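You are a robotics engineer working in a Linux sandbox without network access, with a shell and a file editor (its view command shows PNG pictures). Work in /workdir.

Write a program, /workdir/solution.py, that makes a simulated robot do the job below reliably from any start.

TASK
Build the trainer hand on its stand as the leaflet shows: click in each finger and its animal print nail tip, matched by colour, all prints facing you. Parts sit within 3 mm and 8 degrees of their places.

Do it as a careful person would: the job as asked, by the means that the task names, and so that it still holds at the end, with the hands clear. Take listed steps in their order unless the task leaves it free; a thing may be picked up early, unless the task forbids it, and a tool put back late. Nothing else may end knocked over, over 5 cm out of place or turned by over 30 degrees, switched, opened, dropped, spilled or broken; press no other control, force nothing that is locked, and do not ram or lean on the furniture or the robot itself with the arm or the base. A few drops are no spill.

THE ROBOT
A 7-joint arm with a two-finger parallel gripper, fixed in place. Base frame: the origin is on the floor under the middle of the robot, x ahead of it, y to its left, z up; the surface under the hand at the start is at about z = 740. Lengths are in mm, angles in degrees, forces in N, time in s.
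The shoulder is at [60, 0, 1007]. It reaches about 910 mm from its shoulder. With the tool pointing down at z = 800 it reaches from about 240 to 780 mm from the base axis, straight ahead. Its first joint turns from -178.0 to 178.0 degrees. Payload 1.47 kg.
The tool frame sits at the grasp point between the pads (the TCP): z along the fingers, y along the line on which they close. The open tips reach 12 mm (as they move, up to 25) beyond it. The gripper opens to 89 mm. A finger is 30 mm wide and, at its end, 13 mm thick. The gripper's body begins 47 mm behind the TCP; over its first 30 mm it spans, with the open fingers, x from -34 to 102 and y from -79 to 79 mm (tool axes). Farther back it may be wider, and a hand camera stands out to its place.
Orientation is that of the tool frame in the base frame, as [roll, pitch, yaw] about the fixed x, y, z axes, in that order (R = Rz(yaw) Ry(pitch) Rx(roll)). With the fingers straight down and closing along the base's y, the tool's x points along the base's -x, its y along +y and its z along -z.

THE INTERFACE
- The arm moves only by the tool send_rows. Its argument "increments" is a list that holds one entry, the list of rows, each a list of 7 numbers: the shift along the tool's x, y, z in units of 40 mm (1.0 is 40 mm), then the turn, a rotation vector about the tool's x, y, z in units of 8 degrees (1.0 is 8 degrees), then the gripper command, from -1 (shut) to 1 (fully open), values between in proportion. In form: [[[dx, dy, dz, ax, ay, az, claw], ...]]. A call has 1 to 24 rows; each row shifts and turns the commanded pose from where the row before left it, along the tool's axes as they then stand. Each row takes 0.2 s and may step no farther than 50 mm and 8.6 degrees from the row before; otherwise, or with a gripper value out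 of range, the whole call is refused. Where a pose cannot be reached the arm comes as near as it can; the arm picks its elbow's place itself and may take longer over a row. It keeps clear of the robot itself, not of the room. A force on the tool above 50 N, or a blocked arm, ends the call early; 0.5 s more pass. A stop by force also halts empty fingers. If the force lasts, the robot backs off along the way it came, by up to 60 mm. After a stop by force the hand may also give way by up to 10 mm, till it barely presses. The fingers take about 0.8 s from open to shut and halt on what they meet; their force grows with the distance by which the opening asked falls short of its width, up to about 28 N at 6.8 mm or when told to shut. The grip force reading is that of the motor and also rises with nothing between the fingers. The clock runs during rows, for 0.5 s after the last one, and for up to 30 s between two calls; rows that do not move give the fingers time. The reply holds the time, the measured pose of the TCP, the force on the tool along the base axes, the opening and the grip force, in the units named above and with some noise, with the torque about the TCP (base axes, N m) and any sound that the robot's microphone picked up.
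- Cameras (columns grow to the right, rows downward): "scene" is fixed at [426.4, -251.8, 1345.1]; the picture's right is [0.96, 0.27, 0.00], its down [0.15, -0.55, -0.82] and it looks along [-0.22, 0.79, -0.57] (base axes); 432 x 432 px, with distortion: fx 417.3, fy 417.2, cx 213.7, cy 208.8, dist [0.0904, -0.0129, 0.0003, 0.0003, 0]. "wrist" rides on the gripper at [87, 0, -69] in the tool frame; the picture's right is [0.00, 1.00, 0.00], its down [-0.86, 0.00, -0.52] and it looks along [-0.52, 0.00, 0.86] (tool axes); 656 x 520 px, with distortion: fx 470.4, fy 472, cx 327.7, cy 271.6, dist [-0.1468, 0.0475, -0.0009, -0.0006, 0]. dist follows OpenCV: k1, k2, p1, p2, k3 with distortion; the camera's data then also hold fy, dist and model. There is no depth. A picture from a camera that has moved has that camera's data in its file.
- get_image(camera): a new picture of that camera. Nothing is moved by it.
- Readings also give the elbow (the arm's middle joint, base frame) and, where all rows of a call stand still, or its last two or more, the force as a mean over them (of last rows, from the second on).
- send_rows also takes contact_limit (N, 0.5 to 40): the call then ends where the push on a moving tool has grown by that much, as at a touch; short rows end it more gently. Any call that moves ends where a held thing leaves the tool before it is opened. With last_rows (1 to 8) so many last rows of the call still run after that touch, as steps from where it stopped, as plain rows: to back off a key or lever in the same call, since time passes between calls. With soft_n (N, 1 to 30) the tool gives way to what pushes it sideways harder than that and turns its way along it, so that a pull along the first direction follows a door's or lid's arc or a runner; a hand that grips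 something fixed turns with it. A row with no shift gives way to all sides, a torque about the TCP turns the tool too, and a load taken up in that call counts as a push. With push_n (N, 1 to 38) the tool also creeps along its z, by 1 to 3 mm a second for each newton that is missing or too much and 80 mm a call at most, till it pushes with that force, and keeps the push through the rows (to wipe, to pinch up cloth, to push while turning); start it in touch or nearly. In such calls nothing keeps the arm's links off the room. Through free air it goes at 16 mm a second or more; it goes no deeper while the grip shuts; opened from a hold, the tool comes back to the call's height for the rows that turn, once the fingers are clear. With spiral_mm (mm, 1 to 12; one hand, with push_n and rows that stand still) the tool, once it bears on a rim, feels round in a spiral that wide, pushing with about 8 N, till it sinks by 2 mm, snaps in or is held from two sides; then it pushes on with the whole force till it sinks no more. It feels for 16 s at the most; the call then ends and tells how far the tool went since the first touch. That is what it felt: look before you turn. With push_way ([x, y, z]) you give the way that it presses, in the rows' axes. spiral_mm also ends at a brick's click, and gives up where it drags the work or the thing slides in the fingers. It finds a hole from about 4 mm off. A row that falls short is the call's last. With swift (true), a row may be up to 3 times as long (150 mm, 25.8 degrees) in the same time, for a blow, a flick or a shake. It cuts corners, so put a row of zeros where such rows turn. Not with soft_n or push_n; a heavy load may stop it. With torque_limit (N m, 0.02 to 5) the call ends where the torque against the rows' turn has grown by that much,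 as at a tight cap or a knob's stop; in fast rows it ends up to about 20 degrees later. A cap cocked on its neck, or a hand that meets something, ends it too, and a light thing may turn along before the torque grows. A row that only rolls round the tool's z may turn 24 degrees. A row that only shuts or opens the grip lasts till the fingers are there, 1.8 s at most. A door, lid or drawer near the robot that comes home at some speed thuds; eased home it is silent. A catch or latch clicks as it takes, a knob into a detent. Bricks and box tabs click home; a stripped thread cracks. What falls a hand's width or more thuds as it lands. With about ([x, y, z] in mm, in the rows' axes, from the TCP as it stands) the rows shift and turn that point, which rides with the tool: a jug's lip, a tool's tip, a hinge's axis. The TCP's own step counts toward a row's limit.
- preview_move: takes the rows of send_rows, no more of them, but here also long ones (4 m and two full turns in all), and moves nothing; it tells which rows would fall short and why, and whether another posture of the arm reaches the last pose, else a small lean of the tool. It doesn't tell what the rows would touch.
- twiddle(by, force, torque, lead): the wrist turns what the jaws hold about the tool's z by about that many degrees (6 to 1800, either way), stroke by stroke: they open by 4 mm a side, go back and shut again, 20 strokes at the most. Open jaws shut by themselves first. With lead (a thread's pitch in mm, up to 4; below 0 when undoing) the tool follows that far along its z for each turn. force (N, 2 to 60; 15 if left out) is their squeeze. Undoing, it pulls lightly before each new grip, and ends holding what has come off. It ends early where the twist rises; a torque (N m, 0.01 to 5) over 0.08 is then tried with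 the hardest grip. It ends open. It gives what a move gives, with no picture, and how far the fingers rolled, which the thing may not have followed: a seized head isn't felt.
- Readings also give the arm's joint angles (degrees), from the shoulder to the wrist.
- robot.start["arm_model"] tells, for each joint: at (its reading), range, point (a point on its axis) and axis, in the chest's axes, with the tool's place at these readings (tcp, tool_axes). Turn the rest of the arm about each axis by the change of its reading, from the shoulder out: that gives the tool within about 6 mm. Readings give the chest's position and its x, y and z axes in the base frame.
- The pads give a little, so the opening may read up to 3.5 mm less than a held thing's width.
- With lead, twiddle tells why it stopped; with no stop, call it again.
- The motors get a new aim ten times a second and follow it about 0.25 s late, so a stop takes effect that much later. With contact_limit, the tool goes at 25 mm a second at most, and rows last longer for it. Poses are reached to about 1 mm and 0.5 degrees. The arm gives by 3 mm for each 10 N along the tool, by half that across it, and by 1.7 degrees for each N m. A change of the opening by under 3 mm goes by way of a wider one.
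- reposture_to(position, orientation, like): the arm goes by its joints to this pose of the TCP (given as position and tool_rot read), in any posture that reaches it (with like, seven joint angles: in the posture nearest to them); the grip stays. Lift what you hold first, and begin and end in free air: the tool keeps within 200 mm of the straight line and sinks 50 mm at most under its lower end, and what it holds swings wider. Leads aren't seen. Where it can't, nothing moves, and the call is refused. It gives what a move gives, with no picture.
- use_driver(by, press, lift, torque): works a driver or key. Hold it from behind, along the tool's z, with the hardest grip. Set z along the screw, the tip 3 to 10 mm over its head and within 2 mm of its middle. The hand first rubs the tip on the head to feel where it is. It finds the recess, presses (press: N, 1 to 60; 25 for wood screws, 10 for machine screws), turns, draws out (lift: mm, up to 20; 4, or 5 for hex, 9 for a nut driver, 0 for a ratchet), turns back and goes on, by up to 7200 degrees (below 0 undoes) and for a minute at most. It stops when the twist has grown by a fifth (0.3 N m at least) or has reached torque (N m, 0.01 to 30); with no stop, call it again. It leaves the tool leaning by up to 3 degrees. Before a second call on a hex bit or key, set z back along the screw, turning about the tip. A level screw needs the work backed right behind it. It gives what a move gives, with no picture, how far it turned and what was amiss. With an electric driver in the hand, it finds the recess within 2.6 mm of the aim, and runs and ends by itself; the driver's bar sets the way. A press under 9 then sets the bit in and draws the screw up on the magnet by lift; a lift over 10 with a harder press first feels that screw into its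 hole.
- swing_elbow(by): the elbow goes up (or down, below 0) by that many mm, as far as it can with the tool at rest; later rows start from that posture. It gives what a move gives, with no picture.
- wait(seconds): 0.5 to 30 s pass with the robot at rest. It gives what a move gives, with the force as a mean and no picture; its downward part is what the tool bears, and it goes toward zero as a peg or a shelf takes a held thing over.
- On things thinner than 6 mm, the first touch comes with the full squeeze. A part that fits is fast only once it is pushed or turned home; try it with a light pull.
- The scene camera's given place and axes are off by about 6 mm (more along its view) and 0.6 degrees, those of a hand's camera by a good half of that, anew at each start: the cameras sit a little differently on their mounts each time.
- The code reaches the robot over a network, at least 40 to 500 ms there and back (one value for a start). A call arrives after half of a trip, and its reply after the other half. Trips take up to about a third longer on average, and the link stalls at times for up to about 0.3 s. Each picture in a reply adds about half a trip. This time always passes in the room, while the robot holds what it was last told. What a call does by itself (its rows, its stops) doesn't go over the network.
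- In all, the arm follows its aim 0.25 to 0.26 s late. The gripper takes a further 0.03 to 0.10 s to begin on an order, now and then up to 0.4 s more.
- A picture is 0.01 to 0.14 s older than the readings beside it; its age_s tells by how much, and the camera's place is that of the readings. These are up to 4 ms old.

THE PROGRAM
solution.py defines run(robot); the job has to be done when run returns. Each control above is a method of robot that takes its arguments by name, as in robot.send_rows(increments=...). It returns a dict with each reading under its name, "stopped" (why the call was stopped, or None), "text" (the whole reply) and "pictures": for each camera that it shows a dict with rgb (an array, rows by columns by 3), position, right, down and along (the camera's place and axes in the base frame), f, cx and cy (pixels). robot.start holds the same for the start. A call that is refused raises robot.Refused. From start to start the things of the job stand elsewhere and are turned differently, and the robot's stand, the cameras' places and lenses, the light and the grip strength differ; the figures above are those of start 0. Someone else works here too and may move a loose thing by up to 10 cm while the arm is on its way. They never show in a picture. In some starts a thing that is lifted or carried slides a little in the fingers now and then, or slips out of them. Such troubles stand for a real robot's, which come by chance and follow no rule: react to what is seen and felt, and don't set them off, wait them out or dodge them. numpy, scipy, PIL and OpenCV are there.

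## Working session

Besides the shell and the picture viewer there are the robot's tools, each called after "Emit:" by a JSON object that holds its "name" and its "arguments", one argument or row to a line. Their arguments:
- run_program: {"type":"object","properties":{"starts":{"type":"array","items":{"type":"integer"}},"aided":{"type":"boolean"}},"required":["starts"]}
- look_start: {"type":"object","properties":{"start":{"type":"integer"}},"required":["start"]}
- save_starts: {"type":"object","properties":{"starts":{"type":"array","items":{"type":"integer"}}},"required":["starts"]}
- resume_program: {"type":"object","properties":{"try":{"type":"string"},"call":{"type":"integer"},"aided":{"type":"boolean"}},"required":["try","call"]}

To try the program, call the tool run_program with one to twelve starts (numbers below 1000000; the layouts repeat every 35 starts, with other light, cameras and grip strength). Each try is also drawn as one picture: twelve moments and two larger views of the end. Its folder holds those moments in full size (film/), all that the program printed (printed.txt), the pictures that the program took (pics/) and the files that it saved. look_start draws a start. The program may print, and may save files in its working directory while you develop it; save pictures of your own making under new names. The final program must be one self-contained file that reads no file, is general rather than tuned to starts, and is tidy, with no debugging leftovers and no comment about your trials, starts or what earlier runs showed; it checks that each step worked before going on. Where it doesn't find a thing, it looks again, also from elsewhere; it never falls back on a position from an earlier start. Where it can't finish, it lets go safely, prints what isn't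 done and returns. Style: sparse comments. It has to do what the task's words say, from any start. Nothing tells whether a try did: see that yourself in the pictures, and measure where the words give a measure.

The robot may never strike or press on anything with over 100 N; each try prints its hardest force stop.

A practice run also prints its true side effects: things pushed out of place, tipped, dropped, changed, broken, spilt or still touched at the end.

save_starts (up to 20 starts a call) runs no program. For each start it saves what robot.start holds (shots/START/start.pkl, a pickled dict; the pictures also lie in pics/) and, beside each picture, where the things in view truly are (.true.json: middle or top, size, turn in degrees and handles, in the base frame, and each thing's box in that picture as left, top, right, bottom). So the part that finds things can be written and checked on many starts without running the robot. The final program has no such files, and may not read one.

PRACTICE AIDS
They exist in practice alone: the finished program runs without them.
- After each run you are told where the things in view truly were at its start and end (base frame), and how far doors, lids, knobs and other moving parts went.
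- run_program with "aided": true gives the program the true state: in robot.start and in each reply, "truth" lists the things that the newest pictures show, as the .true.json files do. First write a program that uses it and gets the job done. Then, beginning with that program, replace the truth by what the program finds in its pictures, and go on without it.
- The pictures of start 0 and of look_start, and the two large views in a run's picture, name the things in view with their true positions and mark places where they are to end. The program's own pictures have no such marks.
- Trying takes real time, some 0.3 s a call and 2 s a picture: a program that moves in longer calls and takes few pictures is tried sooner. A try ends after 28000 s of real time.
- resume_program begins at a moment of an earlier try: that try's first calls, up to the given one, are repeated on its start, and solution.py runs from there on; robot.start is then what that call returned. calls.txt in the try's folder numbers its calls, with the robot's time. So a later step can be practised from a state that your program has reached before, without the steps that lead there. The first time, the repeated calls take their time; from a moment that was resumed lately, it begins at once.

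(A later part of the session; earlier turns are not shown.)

```bash
cd /workdir; cat dev/src/d_arm.py
```

```text
# ---------------------------------------------------------------- the arm

OPEN, REACH = 89.0, 722.0


def tip_reach(opening):
    """How far the jaws' tips lie beyond the TCP."""
    return np.sqrt(55 ** 2 - (opening / 2 - 9) ** 2) - 29.8


def hand_boxes(opening):
    """Middles and half sizes of boxes round the hand, in the tool frame; the first four are the jaws."""
    y, z = max(opening, 0) / 2, tip_reach(opening)
    boxes = []
    for a, b in (([-15, y, z - 40], [15, y + 13, z]), ([-19, y, z - 50], [19, y + 24, z - 28]),
                 ([-19, 0, -75], [19, max(y + 35, 58), z - 45])):
        boxes += [(a, b), ([a[0], -b[1], a[2]], [b[0], -a[1], b[2]])]
    boxes += [([-33, -52, -80], [33, 52, -47]), ([-40, -56, -175], [40, 56, -80]), ([70, -18, -105], [110, 18, -62]),
              ([30, -10, -125], [80, 10, -85]), ([-58, -25, -125], [-30, 25, -76])]
    boxes = np.array(boxes, float)
    return boxes.mean(1), (boxes[:, 1] - boxes[:, 0]) / 2


def jaws_mesh(opening):
    """The jaws as they look: a pad on a plate, with a rib and a link behind it."""
    mesh, y, z = Mesh(), max(opening, 0) / 2 + 0.3, tip_reach(opening)
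    for side in (-1, 1):
        mesh.block(0, side * (y + 1.1), 14.7, 1.1, z - 40, z - 1.0, HAND)
        mesh.block(0, side * (y + 4.8), 15.3, 2.6, z - 18, z - 1.45, HAND)
        mesh.block(0, side * (y + 5.6), 15.6, 3.5, z - 40, z - 17.9, HAND, True)
        mesh.block(0, side * (y + 12), 19, 12, z - 50, z - 38, HAND, True)
    return mesh.done(170)


def hand_heights(T, opening):
    """How far each of the hand's boxes is above the table."""
    middle, half = hand_boxes(opening)
    return T[..., 2, :3] @ middle.T - abs(T[..., 2, :3]) @ half.T + T[..., 2, 3:] - TABLE


def hand_gap(T, opening, cloud, most=40):
    """The least distance of the hand from the cloud."""
    middle, half = hand_boxes(opening)
    P = (cloud - T[:3, 3]) @ T[:3, :3]
    P = P[(abs(P - [26, 0, -75]) < np.array([84, 80, 101]) + most).all(1)]
    for m, h in zip(middle, half):
        d = abs(P - m) - h
        most = norm(np.maximum(d[d.max(1) < most], 0), axis=1).min(initial=most)
    return most


class Kinematics:
    def __init__(self, start):
        model, chest, axes = start["arm_model"], np.array(start["chest position"]), np.array(start["chest axes"]).T
        self.at = np.radians(model["at"])
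        self.low, self.high = np.radians(np.array(model["range"]) + [4, -4]).T
        self.low[3], self.high[3] = np.radians([30, 160])
        self.points, self.axes = np.array(model["point"]) @ axes.T + chest, unit(np.array(model["axis"]) @ axes.T)
        tool_axes = Rotation.from_matrix(axes @ np.array(model["tool_axes"]).T).as_matrix()
        self.tool = pose(axes @ model["tcp"] + chest, tool_axes)
        self.skew = np.cross(np.eye(3)[None], self.axes[:, None])
        self.shoulder = self.points[1]

    def forward(self, q):
        """The tool's pose, and a point and the direction of each joint's axis."""
        d = (q - self.at)[:, None, None]
        M = np.tile(np.eye(4), (7, 1, 1))
        M[:, :3, :3] += np.sin(d) * self.skew + (1 - np.cos(d)) * self.skew @ self.skew
        M[:, :3, 3] = self.points - (M[:, :3, :3] @ self.points[..., None])[..., 0]
        for i in range(1, 7):
            M[i] = M[i - 1] @ M[i]
        R = M[:, :3, :3]
        return M[6] @ self.tool, (R @ self.points[..., None])[..., 0] + M[:, :3, 3], (R @ self.axes[..., None])[..., 0]

    def track(self, T, q, rounds=40, relax=4):
        """Joint angles near q that reach T, or None."""
        q = np.clip(q, self.low, self.high)
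        for i in range(rounds):
            tool, points, axes = self.forward(q)
            error = np.r_[(T[:3, 3] - tool[:3, 3]) / 300, np.radians(turn_of(T[:3, :3] @ tool[:3, :3].T))]
            if error @ error < 1e-6 and i >= relax:
                return q
            J = np.vstack([np.cross(axes, tool[:3, 3] - points).T / 300, axes.T])
            pull = -q * [0, 0, 0.3, 0, 0.08, 0, 0] * (i < relax)
            for _ in range(2):
                step = pull + J.T @ np.linalg.solve(J @ J.T + 2e-4 * np.eye(6), error - J @ pull)
                free = ~(((q <= self.low) & (step < 0)) | ((q >= self.high) & (step > 0)))
                if free.all():
                    break
                J, pull = J * free, pull * free
            q = np.clip(q + step * min(1, 0.5 / (abs(step).max() + 1e-9)), self.low, self.high)
        return None

    def wrist(self, T):
        return T[..., :3, 3] - 247 * T[..., :3, 2] - self.shoulder

    def postures(self, T):
        """Easy postures that reach T, the easiest first."""
        if norm(self.wrist(T)) > REACH:
            return []
        azimuth = bearing(self.wrist(T))
        roll = wrap(azimuth - bearing(T[:3, 0] * (1 - T[2, 2]) + T[:3, 2] * T[2, 0]))
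        rolls = [roll] + [roll - np.sign(roll) * 360] * int(abs(roll) > 130)
        found = [self.track(T, np.radians([azimuth, 23, 0, 97, 0, 52, r])) for r in rolls]
        return sorted((q for q in found if q is not None and self.strain(q) < 3), key=self.strain)

    @staticmethod
    def strain(q):
        d = np.degrees(q)
        over = np.maximum([(abs(d[6]) - 150) / 30, (55 - d[3]) / 16, (d[3] - 145) / 15], 0)
        return (d[2] / 50) ** 2 + (d[4] / 70) ** 2 + over @ over

    def stages(self, a, b):
        """Postures on the way from a to b, between which the tool strays little from a straight line."""
        P = np.array([self.forward(q)[0][:3, 3] for q in np.linspace(a, b, 9)])
        if norm(P - np.linspace(P[0], P[-1], 9), axis=1).max() < 130 and P[:, 2].min() > P[[0, -1], 2].min() - 30:
            return [b]
        return self.stages(a, (a + b) / 2) + self.stages((a + b) / 2, b)

    def drawn_in(self, T):
        """T, shifted towards or away from the shoulder until it is well within reach."""
        d = self.wrist(T)
        r = np.hypot(*d[:2])
        near, far = np.sqrt(max(340 ** 2 - d[2] ** 2, 200 ** 2)), np.sqrt(max(680 ** 2 - d[2] ** 2, 200 ** 2))
        return shifted(T, np.r_[d[:2], 0] / r * (np.clip(r, near, far) - r))

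    def links_gap(self, q, cloud):
        """The least distance of the forearm and the wrist from the table and from the cloud."""
        T, points, axes = self.forward(q)
        top, gap = T[:3, 3] - 247 * T[:3, 2], 100
        for a, b, r in ((points[5] - 330 * axes[4], points[5], 75), (points[5], top, 62),
                        (top, T[:3, 3] - 175 * T[:3, 2], 52)):
            P = cloud[cloud[:, 2] > min(a[2], b[2]) - r - 40] - a
            t = np.clip(P @ (b - a) / ((b - a) @ (b - a)), 0, 1)
            gap = min(gap, min(a[2], b[2]) - r - TABLE, norm(P - t[:, None] * (b - a), axis=1).min(initial=200) - r)
        return gap


class Arm:
    def __init__(self, robot):
        self.robot, self.kin, self.mount = robot, Kinematics(robot.start), np.eye(4)
        self.heard = ""
        self.read(robot.start)
        self.take_aim()
        self.width, self.tint = OPEN, np.zeros(3)

    def read(self, reply):
        self.reply, self.opening, self.q = reply, reply["opening"], np.radians(reply["joint angles"])
        self.T = pose(reply["position"], Rotation.from_euler("xyz", reply["tool_rot"], degrees=True).as_matrix())
        self.force = np.array(reply.get("mean force", reply["force"]))
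        self.heard += reply.get("heard") or ""
        return reply

    def take_aim(self):
        self.aim = self.T.copy()

    def bumped(self):
        return "blocked" in (self.reply["stopped"] or "") or any("leant on" in key for key in self.reply)

    def follow(self, path, **options):
        """Runs through the poses; False if the call was stopped or fell short."""
        for i in range(0, len(path), 24):
            rows = []
            for T in path[i:i + 24]:
                step = untwist(inv(self.aim) @ T) / [40, 40, 40, 8, 8, 8]
                rows.append(step.tolist() + [float(np.clip(2 * self.width / OPEN - 1, -1, 1))])
                self.aim = T
            reply = self.read(self.robot.send_rows(increments=[rows], **options))
            if self.bumped():
                raise Trouble("the arm touched something")
            if reply["stopped"] or any(key.startswith("out of reach") for key in reply):
                self.take_aim()
                return False
        if {"push_n", "soft_n"} & set(options):
            self.take_aim()
        return True

    def line(self, T, step=40, rest=0, **options):
        return self.follow(between(self.aim, T, step) + [T] * rest, **options)

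    def settle(self, T, within=0.7, tries=4):
        """Goes to a near pose and corrects what the readings show."""
        self.line(T, 8, rest=1)
        for _ in range(tries):
            if self.reply["stopped"] or (distance(self.T, T) < within and angle(self.T, T) < 0.5):
                break
            self.aim = self.aim @ twist(0.7 * untwist(inv(self.aim) @ self.T))
            self.line(T, 8, rest=1)

    def stay(self, rows, **options):
        return self.follow([self.aim] * rows, **options)

    def grip(self, width, rows=1):
        self.width = width
        self.stay(rows)

    def swing(self, T, q):
        turned = Rotation.from_matrix(T[:3, :3]).as_euler("xyz", degrees=True).tolist()
        self.read(self.robot.reposture_to(position=T[:3, 3].tolist(), orientation=turned, like=np.degrees(q).tolist()))
        if self.reply["stopped"] or distance(self.T, T) > 3:
            self.take_aim()
            return False
        self.aim = T
        return True

    def gap(self, T, q, cloud, load):
        opening = self.opening if load else self.width
        gap = min(hand_gap(T, opening, cloud), hand_heights(T, opening).min(), self.kin.links_gap(q, cloud))
        if load is not None:
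            P = load.cloud[::4] @ T[:3, :3].T + T[:3, 3]
            near = cloud[norm(cloud - P.mean(0), axis=1) < load.mesh.radius + 50]
            gap = min(gap, P[:, 2].min() - TABLE, cKDTree(near).query(P)[0].min() + 2 if len(near) else 50)
        return gap

    def route(self, goal, cloud, load, least_lift=0, care=1.0):
        """Legs to the goal that keep clear of the cloud: (pose, None) is straight, (pose, q) is by the joints."""
        kin, start = self.kin, self.aim
        ends = kin.postures(goal)
        if not ends:
            return None
        first, last = self.gap(start, self.q, cloud, load), self.gap(goal, ends[0], cloud, load)

        def clear(T, q, margin):
            need = min(margin, first + 0.2 * distance(T, start), last + 0.2 * distance(T, goal)) - 3
            return self.gap(T, q, cloud, load) >= need

        def straight(A, B, q):
            margin = 22 * care if angle(A, B) > 1 or abs(A[2, 3] - B[2, 3]) < 0.9 * distance(A, B) else 7
            for T in between(A, B, 20):
                q = kin.track(T, q, 12, 1)
                if q is None or not clear(T, q, margin):
                    return None
            return q

        def by_joints(q, end, raised):
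            high = [np.maximum(s - np.radians(up) * np.eye(7)[1], kin.low) for s, up in zip((q, end), raised) if up]
            stops = [q, *high, end]
            for a, b in zip(stops, stops[1:]):
                way = np.linspace(a, b, int(abs(b - a).max() / 0.06) + 2)[1:]
                if not all(clear(kin.forward(s)[0], s, 37 * care) for s in way):
                    return []
            return [s for a, b in zip(stops, stops[1:]) for s in kin.stages(a, b)]

        low, lifts = min(start[2, 3], goal[2, 3]) + least_lift, (0, 30, 60, 100, 150, 200, 260, 320)
        for raised, lift in product(((0, 0), (0, 12), (12, 12), (0, 25), (25, 25)), lifts):
            A, B = [kin.drawn_in(shifted(T, UP * (low + lift - T[2, 3]))) if low + lift > T[2, 3] + 1 else T
                    for T in (start, goal)]
            q = straight(start, A, self.q)
            if q is None:
                continue
            before, after = [(A, None)] * (A is not start), [(goal, None)] * (B is not goal)
            if angle(A, B) < 50 and not any(raised):
                end = straight(A, B, q)
                end = None if end is None else straight(B, goal, end)
                if end is not None and kin.strain(end) < kin.strain(ends[0]) + 0.4:
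                    return before + [(B, None)] + after
            for end in ends:
                above = kin.track(B, end)
                stops = above is not None and straight(B, goal, above) is not None and by_joints(q, above, raised)
                if stops:
                    return before + [(kin.forward(s)[0], s) for s in stops[:-1]] + [(B, above)] + after
        return None

    def travel(self, goal, cloud, load):
        """Goes to the goal; where the robot declines a swing, higher ways are tried, also through an easy posture."""
        for least_lift, easy in ((0, None), (80, None), (160, self.aim), (160, None), (260, goal)):
            with suppress(self.robot.Refused):
                if easy is not None:
                    posture = np.radians([bearing(easy[:3, 3] - self.kin.shoulder), -5, 0, 100, 0, 75, 0])
                    legs = self.route(self.kin.forward(posture)[0], cloud, load)
                    if legs and not self.take_legs(legs, load):
                        return False
                legs = self.route(goal, cloud, load, least_lift) or self.route(goal, cloud, load, least_lift, 0.6)
                return legs is not None and self.take_legs(legs, load)
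        return False

    def take_legs(self, legs, load):
        path = []
        for T, q in legs:
            if q is None:
                path += between(path[-1] if path else self.aim, T, 30 if load else 45)
                continue
            if (path and not self.follow(path)) or not self.swing(T, q):
                return False
            path = []
        return self.follow(path + [legs[-1][0]] * 2)

    def picture(self):
        return View(self.robot.get_image(camera="wrist")["pictures"]["wrist"], self.opening, self.mount, self.tint)
```

```bash
cd /workdir; cat dev/src/e_bench.py; sed -n 300,340p dev/src/g_job.py
```

```text
# ---------------------------------------------------------------- what is on the table

ON_TABLE = np.array([3, 3, 0.4, 0.15, 0.15, 4])
IN_SEAT = np.array([1.5, 1.5, 0.8, 1.5, 1.5, 6])
LOOSE = np.array([3, 3, 1.5, 8, 8, 8])
IN_HAND = np.array([3, 1.5, 3, 4, 5, 4])
BY_THE_EDGES = np.array([0.8, 0.8, 0.8, 3, 5, 3])
SQUARE_IN_HAND = np.array([2, 1.2, 3, 2, 3, 0.5])
MOUNT_DOUBT = np.array([4, 4, 6, 0.5, 0.5, 0.5])
CELL = 5.0


def spun(T, yaw):
    return T @ upright([0, 0, 0], yaw)


def leanings(T):
    """Poses of a nail tip that stands at T or leans in that slot."""
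    T, pivot = upright(T[:3, 3], bearing(T[:, 0])), pose(-UP * NAIL_TAB / 2)
    return [T @ pivot @ pose(R=turn(X, a) @ turn(Y, b)) @ inv(pivot)
            for a, b in product((0, 14, -14, 30, -30), (0, 14, -14))]


def peg_yaw(view, stand):
    """The direction in which the bright top of the stand's peg is longest."""
    xy = np.mgrid[-15:15.1:0.5, -15:15.1:0.5].reshape(2, -1).T
    uv = view.project(np.c_[xy, np.full(len(xy), STAND_PEG - 2)] + stand[:3, 3])
    u, v = np.clip(uv + 0.5, 0, view.size - 1).astype(int).T
    light = view.image[v, u].sum(1)
    dark, bright = np.percentile(light, [40, 90])
    weights = np.clip((light - dark) / (bright - dark + 1) * 4 - 1, 1e-6, 1)
    return bearing(np.linalg.eigh(np.cov(xy.T, aweights=weights))[1][:, 1])


class Bench:
    def __init__(self):
        self.stand = Thing("stand", stand_mesh())
        self.finger_holder = Thing("finger holder", holder_mesh(FINGER_HOLDER))
        self.tip_holder = Thing("tip holder", holder_mesh(TIP_HOLDER))
        self.palm = Thing("palm", palm_mesh(), rolls=(0, 180, 90, 270))
        face_down = [-7.5 * np.sign(bend[-1]) for bend in FINGER_BENDS]
        self.fingers = [Thing(name, finger_mesh(c), c, (face_down[c], 180, 60, 300, 120, 240), False)
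                        for c, name in enumerate(FINGER_NAMES)]
        self.nails = [Thing(name + " nail tip", nail_mesh(c), c, (0, 180), False) for c, name in enumerate(PRINT_NAMES)]
        white_last = [YELLOW, ORANGE, GREEN, PINK, WHITE]
        self.things = [self.stand, self.finger_holder, self.tip_holder, self.palm]
        self.things += [self.fingers[c] for c in white_last] + [self.nails[c] for c in white_last]
        self.room, self.ghosts, self.handled = np.zeros((0, 3)), {}, {}

    def known(self, *but):
        return [t for t in self.things if t.T is not None and t not in but]

    def cloud(self, *but):
        return np.vstack([self.room] + [t.cloud for t in self.known(*but) if not t.held])

    def hazards(self):
        """All that the arm keeps clear of: also the last places of things that have not been found again."""
        return np.vstack([self.cloud()] + [apply(T, t.points) for t, (_, T) in self.ghosts.items() if t.T is None])

    def join(self):
        """A palm that sits on the stand is one thing with it from then on."""
        if self.palm.base is self.stand:
            self.palm.put(self.palm.T)
            self.stand.put(self.palm.T @ pose(-UP * STAND_TOP), self.palm)
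            self.stand.fast = True

    def home(self, part):
        """What the part belongs on, and its pose there in that thing's frame."""
        if part is self.palm:
            return self.stand, pose([0, 0, STAND_TOP])
        if part in self.fingers:
            return self.palm, pose(SOCKETS[part.colour])
        return self.fingers[part.colour], pose(slot_of(part.colour))

    def holes(self, part, yaws=(0,)):
        """The free holes of the part's holder, as (holder, pose)."""
        holder, pitch = (self.finger_holder, FINGER_PITCH) if part in self.fingers else (self.tip_holder, TIP_PITCH)
        if part.colour is None or holder.T is None:
            return []
        holes = [holder.T @ pose([k * pitch, 0, HOLDER_TOP]) for k in range(-2, 3)]
        others = [t for t in self.known(part) if t.base is holder]
        return [(holder, spun(T, yaw)) for T in holes for yaw in yaws if all(distance(T, t.T) > 10 for t in others)]

    def seats(self, part):
        """The (base, pose) places to try first: where the thing last was on the table, the stand, or its holder."""
        last = [self.ghosts[part]] if part in self.ghosts and self.ghosts[part][0] is None else []
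        if part is self.palm and self.stand.T is not None:
            return last + [(self.stand, self.stand.T @ upright(UP * STAND_TOP, yaw)) for yaw in range(0, 360, 6)]
        if part in self.handled and part in self.nails:
            return last + [(holder, T) for holder, hole in self.holes(part, (0, 180)) for T in leanings(hole)]
        return last + self.holes(part, (0, 180)[:1 + (part in self.handled)])

    def favour(self, part, base, T):
        """A part that is found in its holder more likely stands upright, and faces as it did when it was last there."""
        if base is None or part not in self.handled:
            return 0
        return 0.05 * (T[2, 2] > 0.999) + 0.05 * T[:, 0] @ self.handled[part][:, 0]

    def doubt(self, thing):
        if thing.held:
            return SQUARE_IN_HAND if thing.held.square else BY_THE_EDGES if thing in self.nails else IN_HAND
        return IN_SEAT if thing.base and thing.standing else ON_TABLE if thing.T[2, 2] > 0.999 else LOOSE

    def sights(self, thing, views):
        others = [t for t in self.known(thing) if t.main != DARK or thing.main == DARK]
        sights = [(view, view.unexplained(others)) for view in views]
        if thing.main == DARK:
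            for _, labels in sights:
                labels[(labels <= SKIN) & (labels != WHITE)] = UNKNOWN
        return sights

    def fit(self, thing, views, base, T, reaches=(10, 6, 3, 2, 2)):
        """Fits the thing from that pose on; gives the share of its edges that were found, and the pose."""
        thing.base, thing.T = base, T
        return refine([(thing, views, self.doubt(thing))], self.known(), reaches)[0], thing.T

    def resting_places(self, thing, spots):
        """Each way in which the thing may rest, and at which spots: on the table, on a low thing, or leaning."""
        if thing is self.palm and self.stand.fast:
            yield pose(UP * STAND_TOP), spots
            return
        yield from ((rest, spots) for rest in thing.rests)
        lows = [t for t in self.known() if t.main == DARK and thing.main != DARK and len(spots)]
        if lows:
            away = cKDTree(np.vstack([t.cloud[:, :2] for t in lows])).query(spots)[0]
            rests = [rest for rest in thing.rests if rest[2, 2] < 0.9][:2]
            yield from ((shifted(rest, UP * (STAND_TOP + HOLDER_TOP) / 2), spots[away < 5]) for rest in rests)
            for rest, pitch in product(rests, (1, -1, 2, -2)):
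                T = pose(R=turn(X, pitch * 600 / (thing.mesh.radius + 5))) @ rest
                yield shifted(T, -UP * apply(T, thing.mesh.V)[:, 2].min()), spots[away < thing.mesh.radius]

    def locate(self, thing, views, spots):
        """Looks for the thing in its seats and over the spots; True if it is found."""
        thing.put(None)
        sights, fits, top = self.sights(thing, views), [(0, 0, None, None)], 0
        for rest, spots in [(None, spots), *self.resting_places(thing, spots)]:
            lenient = 0.55 if rest is None and thing in self.nails else 1
            options = self.seats(thing) if rest is None else [(None, T) for T in search(thing, rest, spots, sights)]
            scores = likeness(thing, np.array([T for _, T in options]), sights) if options else np.zeros(0)
            top = scores.max(initial=max(top, 0.13 * lenient))
            for k in [k for k in np.argsort(-scores)[:2 if lenient == 1 else 8] if scores[k] > 0.6 * top]:
                share, T = self.fit(thing, views, *options[k])
                score = likeness(thing, T[None], sights)[0]
                merit = share + 0.15 * score + self.favour(thing, *options[k])
                fits += [(merit, share, options[k][0], T)] * int(share > 0.45 * lenient and score > 0.15 * lenient)
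            if max(fit[1] for fit in fits) > 0.68:
                break
        _, share, base, T = max(fits, key=lambda fit: fit[0])
        backwards = share and thing.main == DARK and T[:2, 1] @ T[:2, 3] < 0
        thing.put(spun(T, 180) if backwards else T, base)
        thing.views = list(views)
        return T is not None

    @staticmethod
    def slides(thing, view):
        """Poses that the held thing may have slid to in the jaws."""
        T, P = thing.T, thing.cloud
        pivot = pose(P[np.argsort(norm(P - UP * (tip_reach(view.opening) - 8), axis=1))[:len(P) // 5]].mean(0))
        down, swing = -view.tool[2, :3] * [1, 0, 1], unit(np.cross(Y, T[:3, 2]))
        slides = [pose(down * by, turn(Y, tilt)) for by, tilt in product((0, 4, 8), (0, 10, -10, 22, -22))][1:]
        slides += [pose(R=turn(swing, by)) for by in (7, -7, 15, -15) if not thing.held.square]
        slides += [pose(down * 7, turn(X, by)) for by in (10, -10, 20, -20) if thing.main < SKIN and thing.held.square]
        return [pivot @ slide @ inv(pivot) @ T for slide in slides]

    def look_alikes(self, thing):
        """Poses that look much like the thing's from afar."""
        T = thing.T
        if thing.base is self.finger_holder:
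            return [spun(T, 180)]
        if thing.colour is not None and thing.base is None and not thing.held:
            rolls = bearing(T[2, 1::-1]) + np.arange(0, 360, 30) if thing in self.fingers else (0, 180)
            core, rests = thing.points.mean(0), thing.rests[:1] + [thing.lying(roll) for roll in rolls]
            rests = [spun(np.eye(4), bearing(T[:, 2]) - bearing(rest[:, 2])) @ rest for rest in rests]
            return [shifted(rest, apply(T, core) - apply(rest, core)) for rest in rests]
        return []

    def inspect(self, thing, views, look_alikes=False):
        """Refits the thing to the views; gives the share of its edges that they show."""
        if thing.standing and not thing.held:
            thing.T = upright(thing.T[:3, 3], bearing(thing.T[:, 0]))
        start, options = thing.T, self.look_alikes(thing) if look_alikes else []
        slides = self.slides(thing, views[0]) if thing.held else leanings(start) * (thing.base is self.tip_holder)
        fits = [self.fit(thing, views, thing.base, T) for T in [start] + options]
        if max(fit[0] for fit in fits) < 0.7 and len(views) == 1:
            fits += [self.fit(thing, views, thing.base, start, (40, 6, 3, 2))]
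        fits += [self.fit(thing, views, thing.base, T) for T in slides * int(max(fit[0] for fit in fits) < 0.6)]
        near = [k == 0 or (k <= len(options) and angle(start, T) < 15) for k, (_, T) in enumerate(fits)]
        merits = [share + 0.04 if same else share * (share > 0.5 or not thing.held)
                  for (share, _), same in zip(fits, near)]
        best = fits[int(np.argmax(merits))][1]
        share, thing.T = self.fit(thing, views, thing.base, best, (3, 2, 2))
        return share

    def shows(self, thing, view):
        """Whether the view has the thing's colour where it should be."""
        P, N, material = thing.probes[0]
        T = view.parent(thing) @ thing.T
        facing = (unit(apply(T, P)) * (N @ T[:3, :3].T)).sum(1) < -0.3
        found = view.read(view.labels, apply(T, P[facing]))
        return np.mean((found == material[facing]) | ((found == DARK) & (thing.main == WHITE))) > 0.45

    def gone(self, view):
        """The things in whose place the view shows mostly bare table."""
        labels = view.unexplained([])
        for thing in self.known(*self.nails):
            found = view.read(labels, apply(view.parent(thing), thing.cloud))
            if not thing.held and (found == TOP).sum() > 0.6 * max((found != UNKNOWN).sum(), 0.5 * len(found)):
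                yield thing

    def lose(self, thing):
        """Forgets where the thing is, with all that is fast to it or sits on it."""
        self.ghosts.update({t: (t.base, t.T) for t in self.known() if not t.held})
        thing = thing.root
        for rider in self.things:
            if rider.base and rider.base.root is thing and not rider.fast:
                self.lose(rider)
        if not thing.held:
            thing.put(None)

    def calibrate(self, views):
        """Fits the camera's mount to the jaws in these views and to all that has been seen."""
        jaws = Thing("jaws", views[0].hand)
        jaws.put(np.eye(4), held=True)
        targets = [(t, t.views, self.doubt(t)) for t in self.known() if t.views and t not in self.nails]
        if targets:
            return refine(targets + [(jaws, views[:2], np.full(6, 0.2))], self.known(), (5, 3, 2, 2), MOUNT_DOUBT)
        view, shifts = views[0], np.mgrid[-10:11, -10:11, -14:15].reshape(3, -1).T
        grey = cv2.GaussianBlur(np.mean([v.image[..., 1] for v in views], 0), (0, 0), 2)
        P, _, normal, _ = outline(view, jaws, [], 6)
        u, v = np.moveaxis(np.clip(view.pixels(P - shifts[:, None]), 0, view.size - 1).astype(int), -1, 0)
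        down, right = np.gradient(grey)
        contrast = np.sqrt(abs(right[v, u] * normal[:, 0] + down[v, u] * normal[:, 1])).sum(1)
        view.mount[:] = view.mount @ pose(shifts[contrast.argmax()])
        return refine([(jaws, views, np.full(6, 0.01))], [], (5, 3, 2), MOUNT_DOUBT * [1, 1, 1, 0.01, 0.01, 0.01])


def ground(sights, xy):
    """Which of the places show bare table in some view, and which show something else in any."""
    points = np.c_[xy.reshape(-1, 2), np.full(xy.size // 2, TABLE)]
    found = np.array([view.read(labels, apply(inv(view.T), points)) for view, labels in sights])
    return (found == TOP).any(0).reshape(xy.shape[:-1]), (found != UNKNOWN).any(0).reshape(xy.shape[:-1])


class Table:
    """The table's top as a grid: rows go from the front edge to the back, columns to the left."""

    def __init__(self, views):
        sights = [(view, view.unexplained([])) for view in views]
        xy = np.moveaxis(np.mgrid[-400:1100:CELL, -300:1200:CELL], 0, -1)
        hull = cv2.convexHull(xy[self.largest(ground(sights, xy)[0])].astype(np.float32))[:, 0]
        sides = np.roll(hull, -1, 0) - hull
        front = sides[np.argmin(hull[:, 0] * sides[:, 1] - hull[:, 1] * sides[:, 0])]
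        self.yaw = wrap(bearing(front))
        self.back, self.left = heading(self.yaw + 90)[:2], heading(self.yaw + 180)[:2]
        depth, side = np.mgrid[(hull @ self.back).min():1050:CELL, -700:(hull @ self.left).max():CELL]
        self.xy = depth[..., None] * self.back + side[..., None] * self.left
        self.bare = self.largest(ground(sights, self.xy)[0])
        self.spots = self.xy[cv2.distanceTransform((~self.bare).astype(np.uint8), cv2.DIST_L2, 5) * CELL < 70]

    def inland(self, xy):
        """How far the places are from the table's front and left edges."""
        return np.minimum((xy - self.xy[0, 0]) @ self.back, (self.xy[0, -1] - xy) @ self.left)

    @staticmethod
    def largest(mask):
        mask = cv2.morphologyEx(mask.astype(np.uint8), cv2.MORPH_OPEN, np.ones((3, 3)))
        _, labels, stats, _ = cv2.connectedComponentsWithStats(mask)
        return labels == 1 + stats[1:, cv2.CC_STAT_AREA].argmax() if len(stats) > 1 else labels < 0

    def obstacles(self, views, things):
        """Points on all that is not kit: it rises behind the last bare place, and a wall ends the table."""
        bare, seen = ground([(view, view.unexplained(things)) for view in views], self.xy)
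        in_view = ground([(view, view.unexplained([])) for view in views], self.xy)[1]
        kit = cKDTree(np.vstack([t.cloud[:, :2] for t in things])).query(self.xy, distance_upper_bound=12)[0] < 12
        taken = ~(self.largest(bare) | kit | (in_view & ~seen))
        taken[:4] = False
        taken = cv2.morphologyEx(taken.astype(np.uint8), cv2.MORPH_OPEN, np.ones((3, 3))) > 0
        rows = np.arange(len(taken))[:, None]
        height = np.minimum(20 + 1.5 * CELL * (rows - np.maximum.accumulate(rows * ~taken)), 270)
        some = np.zeros_like(taken)
        some[::2, ::2] = True
        some &= taken & (norm(self.xy, axis=2) < 1050) & (self.xy[..., 1] > -100)
        rim = some & (cv2.erode(taken.astype(np.uint8), np.ones((5, 5))) == 0)
        points = [np.c_[self.xy[some], TABLE + height[some]]]
        for z in range(5, 270, 15):
            points.append(np.insert(self.xy[rim & (height > z)], 2, TABLE + z, axis=1))
        wall = self.xy[0, -1] + np.arange(-300, 700, 25)[:, None] * self.back
        return np.vstack(points + [np.c_[wall, np.full(len(wall), TABLE + z)] for z in range(10, 700, 25)])


        self.tool = planned = self.over(base, seat, 0)
        self.go(self.over(base, seat, depth + 25))
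        self.tool, view = None, self.glance()
        if base:
            self.confirm(base, view)
            if not alike(planned, self.over(base, seat, 0)):
                return
        edge_on, self.tool = part in bench.nails and part.held.square, planned
        if (self.fumbles or not edge_on) and not self.check_grip(view) and base and part not in bench.nails:
            raise Trouble(f"the {part.name} does not sit well in the jaws")
        if not self.feasible(base, seat):
            raise Trouble(f"the {part.name} can't be set down as it sits in the jaws")
        if distance(arm.aim, self.over(base, seat, depth + 25)) > 6 or angle(arm.aim, self.over(base, seat, 0)) > 6:
            self.go(self.over(base, seat, depth + 25))
        self.head_for(self.over(base, seat, 0))
        if arm.line(self.over(base, seat, depth + 4), 5, contact_limit=3) and base and not part.held.touch:
            arm.settle(self.over(base, seat, depth + 3), 0.5)
        bench.handled[part] = arm.T @ part.T
        if base and not part.held.square:
            self.peck_in(base, seat) if part in bench.nails else self.feel_in(base, seat, 4)
            return self.leave(base, seat, False)
        if part in bench.nails and not base and abs(T[2, 0]) > 0.9:
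            return self.leave(base, seat, False)
        if base is bench.stand:
            self.feel_in(base, seat, depth - 9)
        self.set_down(base, seat, base is bench.home(part)[0] and part is not bench.palm)

    def feasible(self, base, seat):
        return self.planner(self.load).effort(base.T @ seat if base else seat, self.load.held, 0.1) < np.inf

    def feel_in(self, base, seat, end):
        """Wiggles the held part into its seat, till it is no higher than end."""
        arm, part, depth = self.arm, self.load, self.depth(base)
        end = max(self.planner(part).tool_at(base.T @ seat, part.held)[2, 3] - self.over(base, seat, 0)[2, 3], end)
        twists = [yaw * self.feasible(base, spun(seat, yaw)) for yaw in (0, 6, 12, 12, 6, 0, -6, -12, -12, -6)]
        guesses = [spun(seat, yaw) for yaw in (0, 17, -17) if not yaw or self.feasible(base, spun(seat, 1.5 * yaw))]
        for k, aside in enumerate(guesses + [shifted(seat, offset * depth / 6) for offset in (Y, -Y, X, -X)]):
            if k:
                arm.line(shifted(arm.aim, UP * (depth + 3 - self.height(base, seat))), 3)
                arm.settle(self.over(base, aside, depth + 3), 0.5)
            arm.line(self.over(base, aside, end), 3, contact_limit=3)
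```

```bash
cd /workdir; cat dev/devrun.py; cat dev/stress.txt; cat /tmp/lg; cat /tmp/part.sh; cat /tmp/om; cat /tmp/w1.py
```

```text
from harness import *
import lib,os,traceback
OUT=None; SET=[]
def log(*a): print(*a,file=OUT,flush=True)
def fm(x,d=1): return '['+' '.join('%.*f'%(d,v) for v in x)+']'
def true(t):
    if t.name not in TRUE: return ''
    n,x=TRUE[t.name]; return 'TRUE@%d %s y%.0f t%.0f'%(n,fm(x['centre'],0),x['yaw'],x['tilt'])
def instrument():
    n=[0]
    oi=Bench.inspect
    def inspect(s,t,views,look_alikes=False):
        T0=t.T; m0=t.middle; r=oi(s,t,views,look_alikes)
        if len(views)==1:
            n[0]+=1
            try:
                im=overlay(views[0],[t],s.known()); c=np.clip(views[0].pixels(apply(views[0].parent(t),t.middle))*2,[300,300],[1012,740]).astype(int)
                cv2.imwrite('o%03d.jpg'%n[0],im[c[1]-300:c[1]+300,c[0]-300:c[0]+300][::-1,::-1,::-1])
            except Exception as e: log('overlay',e)
        log('   see#%d %s %.2f d%s r%s'%(n[0],t.name,r,fm(t.middle-m0),fm(turn_of(inv(T0)@t.T))),'held' if t.held else '')
        return r
    Bench.inspect=inspect
    ol=Bench.locate
    def locate(s,t,*a,**k):
        r=ol(s,t,*a,**k); log('   locate',t.name,r and (fm(t.middle,0),round(bearing(t.T[:,0])),fm(t.T[2,:3],2),t.base and t.base.name),true(t)); return r
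    Bench.locate=locate
    om=Job.moves
    def moves(s,p,*a,**k):
        t0=time.time(); r=om(s,p,*a,**k)
        if getattr(s,'dry',0): return r
        if not p.held or not r or time.time()-t0>4: log(' plan',p.name,[('%s t%d w%.0f c%.1f'%(b.name if b else 'table',np.degrees(np.arccos(-g.T[2,2])),g.width,g.cost)) for g,b,T in r],'%.1fs'%(time.time()-t0))
        return r
    Job.moves=moves
    osh=Job.shut_in
    def shut_in(s):
        s.dry=1; t0=time.time(); r=osh(s); s.dry=0; log(' shut_in',[p.name for p in r],'%.0fs'%(time.time()-t0)); return r
    Job.shut_in=shut_in
    def wrapm(name):
        o=getattr(Job,name)
        def f(s,*a,**k):
            log('%s %s @%.0fs call %d'%(name.upper(),' '.join(x.name for x in (s.load,)+a if isinstance(x,Thing)),s.arm.reply['clock'],s.arm.robot.n))
            if s.table is not None: pickle.dump(state_of(s),open('state%d.pkl'%s.arm.robot.n,'wb'))
            try: return o(s,*a,**k)
            except Trouble as e: log('  !! TROUBLE',e,brief(s.arm)); raise
            finally:
                if name=='survey' and s.table is not None: pickle.dump(({t.name:(t.T,t.base and t.base.name) for t in s.bench.things},s.table,s.bench.room,s.arm.mount),open('bench%d.pkl'%s.surveys,'wb'))
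        setattr(Job,name,f)
    for name in('survey','take','place','face_front','check_hand','put_down','examine','drag'): wrapm(name)
    oa=Job.advance
    def advance(s):
        try: return oa(s)
        except Trouble: raise
        except Exception: log('BUG',traceback.format_exc()); raise
    Job.advance=advance
    os_=Arm.settle
    def settle(s,T,*a,**k):
        n0=s.robot.n; os_(s,T,*a,**k); SET.append((s.robot.n-n0,distance(s.T,T),angle(s.T,T)))
    Arm.settle=settle
    of=Arm.follow
    def follow(s,path,**o):
        r=of(s,path,**o)
        if o: s.peak=[v for k,v in s.reply.items() if k.startswith('hardest')]
        if o or not r or (len(path)<=3 and s.width==0 and all(T is path[0] for T in path) and s.reply['gripper_force']>5 and getattr(s,'_w',1)!=0):
            log('     ',{k:v for k,v in o.items() if k!='push_way'},'dz%.1f'%(s.T[2,3]-path[-1][2,3]),*(['pk',str(s.peak[0])[:5]] if o and s.peak else []),brief(s))
        s._w=s.width
        return r
    Arm.follow=follow
def stress(robot,odds):
    rng=np.random.default_rng(int(abs(robot.start['pictures']['wrist']['f'])*1000)+odds.get('seed',0)); done=set(); op=Job.place
    def place(s,base,T):
        p,A=s.load,s.arm; kind='N' if p in s.bench.nails else 'F' if p in s.bench.fingers else 'P'
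        if p not in done:
            done.add(p)
            if rng.random()<odds.get(kind,0):
                goal=shifted(T,UP*40)@inv(p.T); legs=A.route(goal,s.bench.hazards(),p) or []
                f=max(rng.uniform(-.3,1.05),0); top=max([L[0][2,3] for L in legs]+[A.aim[2,3]])
                if f>0:
                    q=A.aim[:3,3]*(1-f)+goal[:3,3]*f; q[2]=A.aim[2,3]+(top-A.aim[2,3])*min(1,f*4)
                    A.travel(pose(q,(A.aim if f<.5 else goal)[:3,:3]),s.bench.hazards(),p)
                log('DROP',p.name,'f%.2f'%f,fm(A.T[:3,3],0)); A.grip(min(A.opening+12,OPEN)); A.grip(0,2); s.check_load()
        return op(s,base,T)
    Job.place=place
def run(robot):
    global OUT
    OUT=open('out.txt','w'); robot=Spy(robot); instrument(); stress(robot,eval(open('/workdir/dev/stress.txt').read())); t0=time.time()
    J=Job(robot)
    try: J.build()
    except Exception: log(traceback.format_exc()); print(traceback.format_exc()[-600:])
    B=J.bench
    for t in B.fingers+B.nails:
        if t.fast and t.T is not None: log('  rel',t.name,fm(untwist(inv(B.home(t)[1])@t.local)))
    S=np.array(SET+[(1,0,0)]); log('settle calls %.1f err mean %.2f max %.2f ang %.2f max %.2f'%(S[:,0].mean(),S[:,1].mean(),S[:,1].max(),S[:,2].mean(),S[:,2].max()))
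    log('END real %.0fs cpu %.0fs'%(time.time()-t0,time.process_time()))
dict()
#!/bin/bash
# lg run from to : compact log (routine lines dropped unless ALL=1)
grep -n "" /workdir/runs/$1/out.txt | sed -n "${2:-1},${3:-99999}p" | { if [ -z "$ALL" ]; then grep -v -E "see#[0-9]+ .* 0\.[6-9][0-9] d\[-?[01]\.[0-9] -?[01]\.[0-9] -?[01]\.[0-9]\] r\[-?[0-3]\.[0-9] -?[0-3]\.[0-9] -?[0-4]\.[0-9]\]|contact_limit': 3\} dz-?[01]\.[0-9] .*\{\}$|'push_n': 1\}"; else cat; fi; } | sed -E "s/,? ?.hardest press.*//; s/ f\[[^]]*\] m\[[^]]*\]//; s/'stopped': 'stopped in row ([0-9]+): (.{0,16})[^']*'?/stop\1 \2/; s/\{'contact_limit': ([0-9.]+)\}/cl\1/; s/ +/ /g; s/ nail tip/N/g; s/ finger//g; s/-0\.0([] ])/0\1/g; s/([[ ])0\.0([] ])/\10\2/g; s/^([0-9]+): +[^A-Z!]/ \x01&/; s/^ \x01[0-9]+: +/ /; s/['(){}]//g; s/ \]/]/g" | cut -c1-${W:-140}
#!/bin/bash
# part run name [max] : the story of one part
awk -v n="$2" '/^[A-Z_]+ /{on=(index($0,n)>0)} on||index($0,n)>0{print NR":"$0}' /workdir/runs/$1/out.txt | grep -v -E "see#[0-9]+ (finger holder|palm|tip holder|stand) 0\.[5-9]" | sed -E "s/,? ?.hardest press.*//; s/ f\[[^]]*\] m\[[^]]*\]//; s/'stopped': 'stopped in row ([0-9]+): (.{0,10})[^']*'?/stop\1 \2/; s/\{'contact_limit': ([0-9.]+)\}/cl\1/; s/ +/ /g; s/ nail tip/N/g; s/ finger//g; s/-0\.0([] ])/0\1/g; s/([[ ])0\.0([] ])/\10\2/g; s/^[0-9]+: +([^A-Z!])/ \1/; s/['(){}]//g; s/ \]/]/g; s/ [0-9.]+s$//" | awk '{k=$0; if(k!=p)print; p=k}' | cut -c1-${W:-130} | sed -n "${3:-1},${4:-70}p"
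#!/bin/bash
# om cols run:n run:n ...
/tmp/py - "$@" <<'P'
import cv2,sys,numpy as np
c=int(sys.argv[1]); ims=[]
for a in sys.argv[2:]:
    r,ns=a.split(':')
    for n in ns.split(','):
        im=cv2.imread('/workdir/runs/%s/o%03d.jpg'%(r,int(n))); im=cv2.resize(im,(1600//c if c>3 else 520,)*2,interpolation=cv2.INTER_AREA)
        cv2.putText(im,r[-3:]+' '+n,(5,20),0,.6,(255,255,255),2); ims.append(im)
while len(ims)%c: ims.append(ims[0]*0)
cv2.imwrite('/tmp/m.jpg',np.vstack([np.hstack(ims[i:i+c]) for i in range(0,len(ims),c)]))
P
import sys; sys.path.insert(0,'/tmp')
from h1 import *
from d4 import why,tau,C
import glob
def state(run,call):
    calls=sorted(int(f.split('state')[-1][:-4]) for f in glob.glob(f'/workdir/runs/{run}/state*.pkl'))
    return load(run,min(c for c in calls if c>=call))
if __name__=='__main__':
    J,v,L=state(sys.argv[1],int(sys.argv[2])); B=J.bench
    p=next(t for t in B.things if t.name.startswith(sys.argv[3])); P=J.planner(p); G=lying_grasps(B,p,p.T)
    print(p.middle,p.T[2,:3],len(G))
    for g in G:
        w=why(P,p.T,g); tool=p.T@g.T
        if w not in('reach',) or len(sys.argv)>4: print(w,'t%d w%.0f c%.1f tilt%.0f reach%.0f'%(tau(g),g.width,g.cost,np.degrees(np.arccos(-tool[2,2])),norm(J.arm.kin.wrist(tool))),end=' | ')
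```

View /workdir/runs/032_start177/film.png

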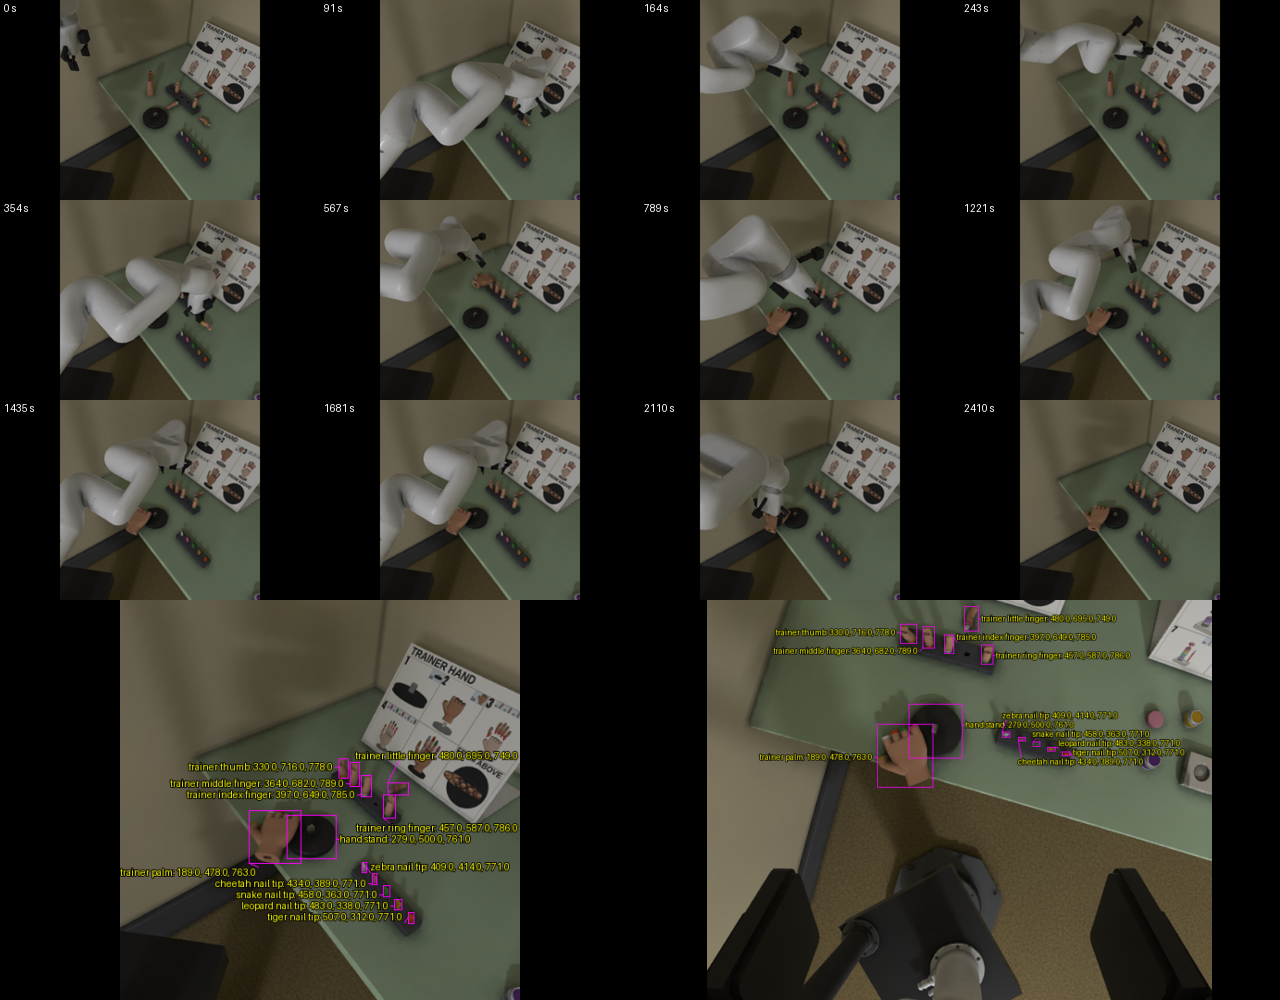

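```bash
cd /workdir; sed -n 1,5p runs/032_start177/calls.txt | cut -c1-300; awk 'NR>=150 && NR<=330' runs/032_start177/calls.txt | cut -c1-90 | awk '{printf "%s | ", $0} NR%3==0{print ""}' | head -70; ls runs/032_start177/pics | head -20; cat runs/032_start177/pics/$(ls runs/032_start177/pics | sed -n 5p) | head -c 800
```

```text
1 2.4 s send_rows
2 5.0 s reposture_to
3 6.0 s send_rows
4 6.2 s get_image
5 8.4 s send_rows
150 396.0 s send_rows | 151 397.6 s send_rows | 152 402.1 s send_rows | 
153 403.6 s reposture_to | 154 405.3 s reposture_to | 155 407.6 s send_rows | 
156 407.7 s get_image | 157 410.7 s send_rows | 158 410.9 s get_image | 
159 413.6 s send_rows | 160 415.2 s send_rows | 161 416.3 s send_rows | 
162 418.2 s send_rows | 163 419.4 s send_rows | 164 420.2 s send_rows | 
165 422.2 s send_rows | 166 422.4 s get_image | 167 430.1 s send_rows | 
168 431.9 s send_rows | 169 434.9 s reposture_to | 170 436.1 s send_rows | 
171 436.3 s get_image | 172 439.3 s reposture_to | 173 440.4 s send_rows | 
174 440.5 s get_image | 175 455.0 s reposture_to | 176 456.1 s send_rows | 
177 456.3 s get_image | 178 459.3 s send_rows | 179 461.2 s send_rows | 
180 462.2 s send_rows | 181 464.6 s send_rows | 182 465.9 s send_rows | 
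183 467.1 s send_rows | 184 468.1 s send_rows | 185 472.1 s reposture_to | 
186 473.2 s send_rows | 187 473.3 s get_image | 188 475.6 s send_rows | 
189 475.8 s get_image | 190 478.0 s send_rows | 191 478.2 s get_image | 
192 480.0 s send_rows | 193 480.1 s get_image | 194 482.4 s send_rows | 
195 482.6 s get_image | 196 491.3 s send_rows | 197 491.5 s get_image | 
198 502.2 s reposture_to | 199 503.2 s send_rows | 200 503.4 s get_image | 
201 507.3 s reposture_to | 202 508.3 s send_rows | 203 508.5 s get_image | 
204 519.9 s send_rows | 205 520.0 s get_image | 206 522.9 s send_rows | 
207 524.0 s send_rows | 208 525.8 s send_rows | 209 526.9 s send_rows | 
210 529.2 s send_rows | 211 530.5 s send_rows | 212 531.8 s send_rows | 
213 532.8 s send_rows | 214 535.8 s send_rows | 215 536.0 s get_image | 
216 538.2 s send_rows | 217 538.5 s get_image | 218 540.8 s send_rows | 
219 540.9 s get_image | 220 542.7 s send_rows | 221 542.9 s get_image | 
222 545.2 s send_rows | 223 545.3 s get_image | 224 553.9 s send_rows | 
225 554.0 s get_image | 226 563.5 s send_rows | 227 563.6 s get_image | 
228 566.5 s reposture_to | 229 567.5 s send_rows | 230 567.7 s get_image | 
231 579.7 s send_rows | 232 579.8 s get_image | 233 582.7 s send_rows | 
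234 583.8 s send_rows | 235 585.6 s send_rows | 236 586.7 s send_rows | 
237 587.8 s send_rows | 238 589.4 s send_rows | 239 590.7 s send_rows | 
240 591.9 s send_rows | 241 593.0 s send_rows | 242 595.9 s send_rows | 
243 596.0 s get_image | 244 598.2 s send_rows | 245 598.4 s get_image | 
246 600.6 s send_rows | 247 600.8 s get_image | 248 602.6 s send_rows | 
249 602.7 s get_image | 250 605.0 s send_rows | 251 605.2 s get_image | 
252 612.5 s send_rows | 253 612.7 s get_image | 254 620.8 s send_rows | 
255 620.9 s get_image | 256 623.8 s reposture_to | 257 624.8 s send_rows | 
258 625.0 s get_image | 259 635.5 s send_rows | 260 635.7 s get_image | 
261 639.6 s send_rows | 262 640.7 s send_rows | 263 641.8 s send_rows | 
264 642.8 s send_rows | 265 644.7 s send_rows | 266 645.7 s send_rows | 
267 646.8 s send_rows | 268 647.9 s send_rows | 269 648.9 s send_rows | 
270 650.9 s send_rows | 271 652.6 s send_rows | 272 655.3 s send_rows | 
273 658.7 s reposture_to | 274 660.4 s send_rows | 275 660.6 s get_image | 
276 663.3 s send_rows | 277 664.3 s send_rows | 278 665.6 s send_rows | 
279 666.8 s send_rows | 280 668.5 s send_rows | 281 670.5 s send_rows | 
282 670.7 s get_image | 283 679.9 s send_rows | 284 680.1 s get_image | 
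285 682.2 s send_rows | 286 683.3 s send_rows | 287 684.3 s send_rows | 
288 685.4 s send_rows | 289 686.5 s send_rows | 290 688.4 s send_rows | 
291 689.4 s send_rows | 292 690.4 s send_rows | 293 692.1 s send_rows | 
294 693.8 s send_rows | 295 696.1 s send_rows | 296 698.0 s reposture_to | 
297 699.6 s reposture_to | 298 701.6 s send_rows | 299 701.7 s get_image | 
300 703.5 s send_rows | 301 704.3 s send_rows | 302 708.4 s reposture_to | 
303 709.5 s send_rows | 304 709.7 s get_image | 305 712.5 s send_rows | 
306 712.7 s get_image | 307 715.6 s send_rows | 308 715.8 s get_image | 
309 717.8 s send_rows | 310 717.9 s get_image | 311 720.8 s send_rows | 
312 721.0 s get_image | 313 749.1 s send_rows | 314 753.3 s send_rows | 
315 754.6 s send_rows | 316 756.2 s send_rows | 317 758.3 s send_rows | 
318 758.5 s get_image | 319 759.8 s send_rows | 320 761.1 s send_rows | 
321 767.2 s send_rows | 322 768.1 s send_rows | 323 773.7 s send_rows | 
324 774.6 s send_rows | 325 776.3 s send_rows | 326 776.4 s get_image | 
327 781.0 s send_rows | 328 781.9 s send_rows | 329 783.6 s send_rows | 
330 783.8 s get_image | 000_scene.json
000_scene.png
000_wrist.json
000_wrist.png
005_wrist.json
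005_wrist.png
007_wrist.json
007_wrist.png
009_wrist.json
009_wrist.png
012_wrist.json
012_wrist.png
014_wrist.json
014_wrist.png
017_wrist.json
017_wrist.png
020_wrist.json
020_wrist.png
024_wrist.json
024_wrist.png
{"position": [151.9, 524.4, 1183.3], "right": [0.9846, -0.1747, 0.0036], "down": [-0.1715, -0.9703, -0.1708], "along": [0.0334, 0.1676, -0.9853], "f": 470.4, "cx": 327.7, "cy": 271.6, "fy": 472.0, "dist": [-0.1468, 0.0475, -0.0009, -0.0006, 0], "model": "radial", "age_s": 0.04}
```

```bash
cd /workdir; cat > /tmp/pm <<'E'
#!/bin/bash
# pm cols run n n n : montage of raw pictures taken at those calls
/tmp/py - "$@" <<'P'
import cv2,sys,numpy as np,glob
c=int(sys.argv[1]); r=sys.argv[2]; ims=[]
have=sorted(int(f.split('/')[-1].split('_')[0]) for f in glob.glob('/workdir/runs/%s/pics/*_wrist.png'%r))
for n in sys.argv[3:]:
    n=min(have,key=lambda h:abs(h-int(n)-.1))
    im=cv2.imread('/workdir/runs/%s/pics/%03d_wrist.png'%(r,n))[::-1,::-1]; w=min(1600//c,656)
    im=cv2.resize(im,(w,w*520//656),interpolation=cv2.INTER_AREA); im=np.clip(im*1.5,0,255).astype(np.uint8)
    cv2.putText(im,str(n),(5,20),0,.6,(255,255,255),2); ims.append(im)
while len(ims)%c: ims.append(ims[0]*0)
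cv2.imwrite('/tmp/m.jpg',np.vstack([np.hstack(ims[i:i+c]) for i in range(0,len(ims),c)]))
P
E
chmod +x /tmp/pm; /tmp/pm 4 032_start177 172 175 178 188 201 204 206 216 233 244 261 276 283 285 300 305
```

```text
(no output)
```

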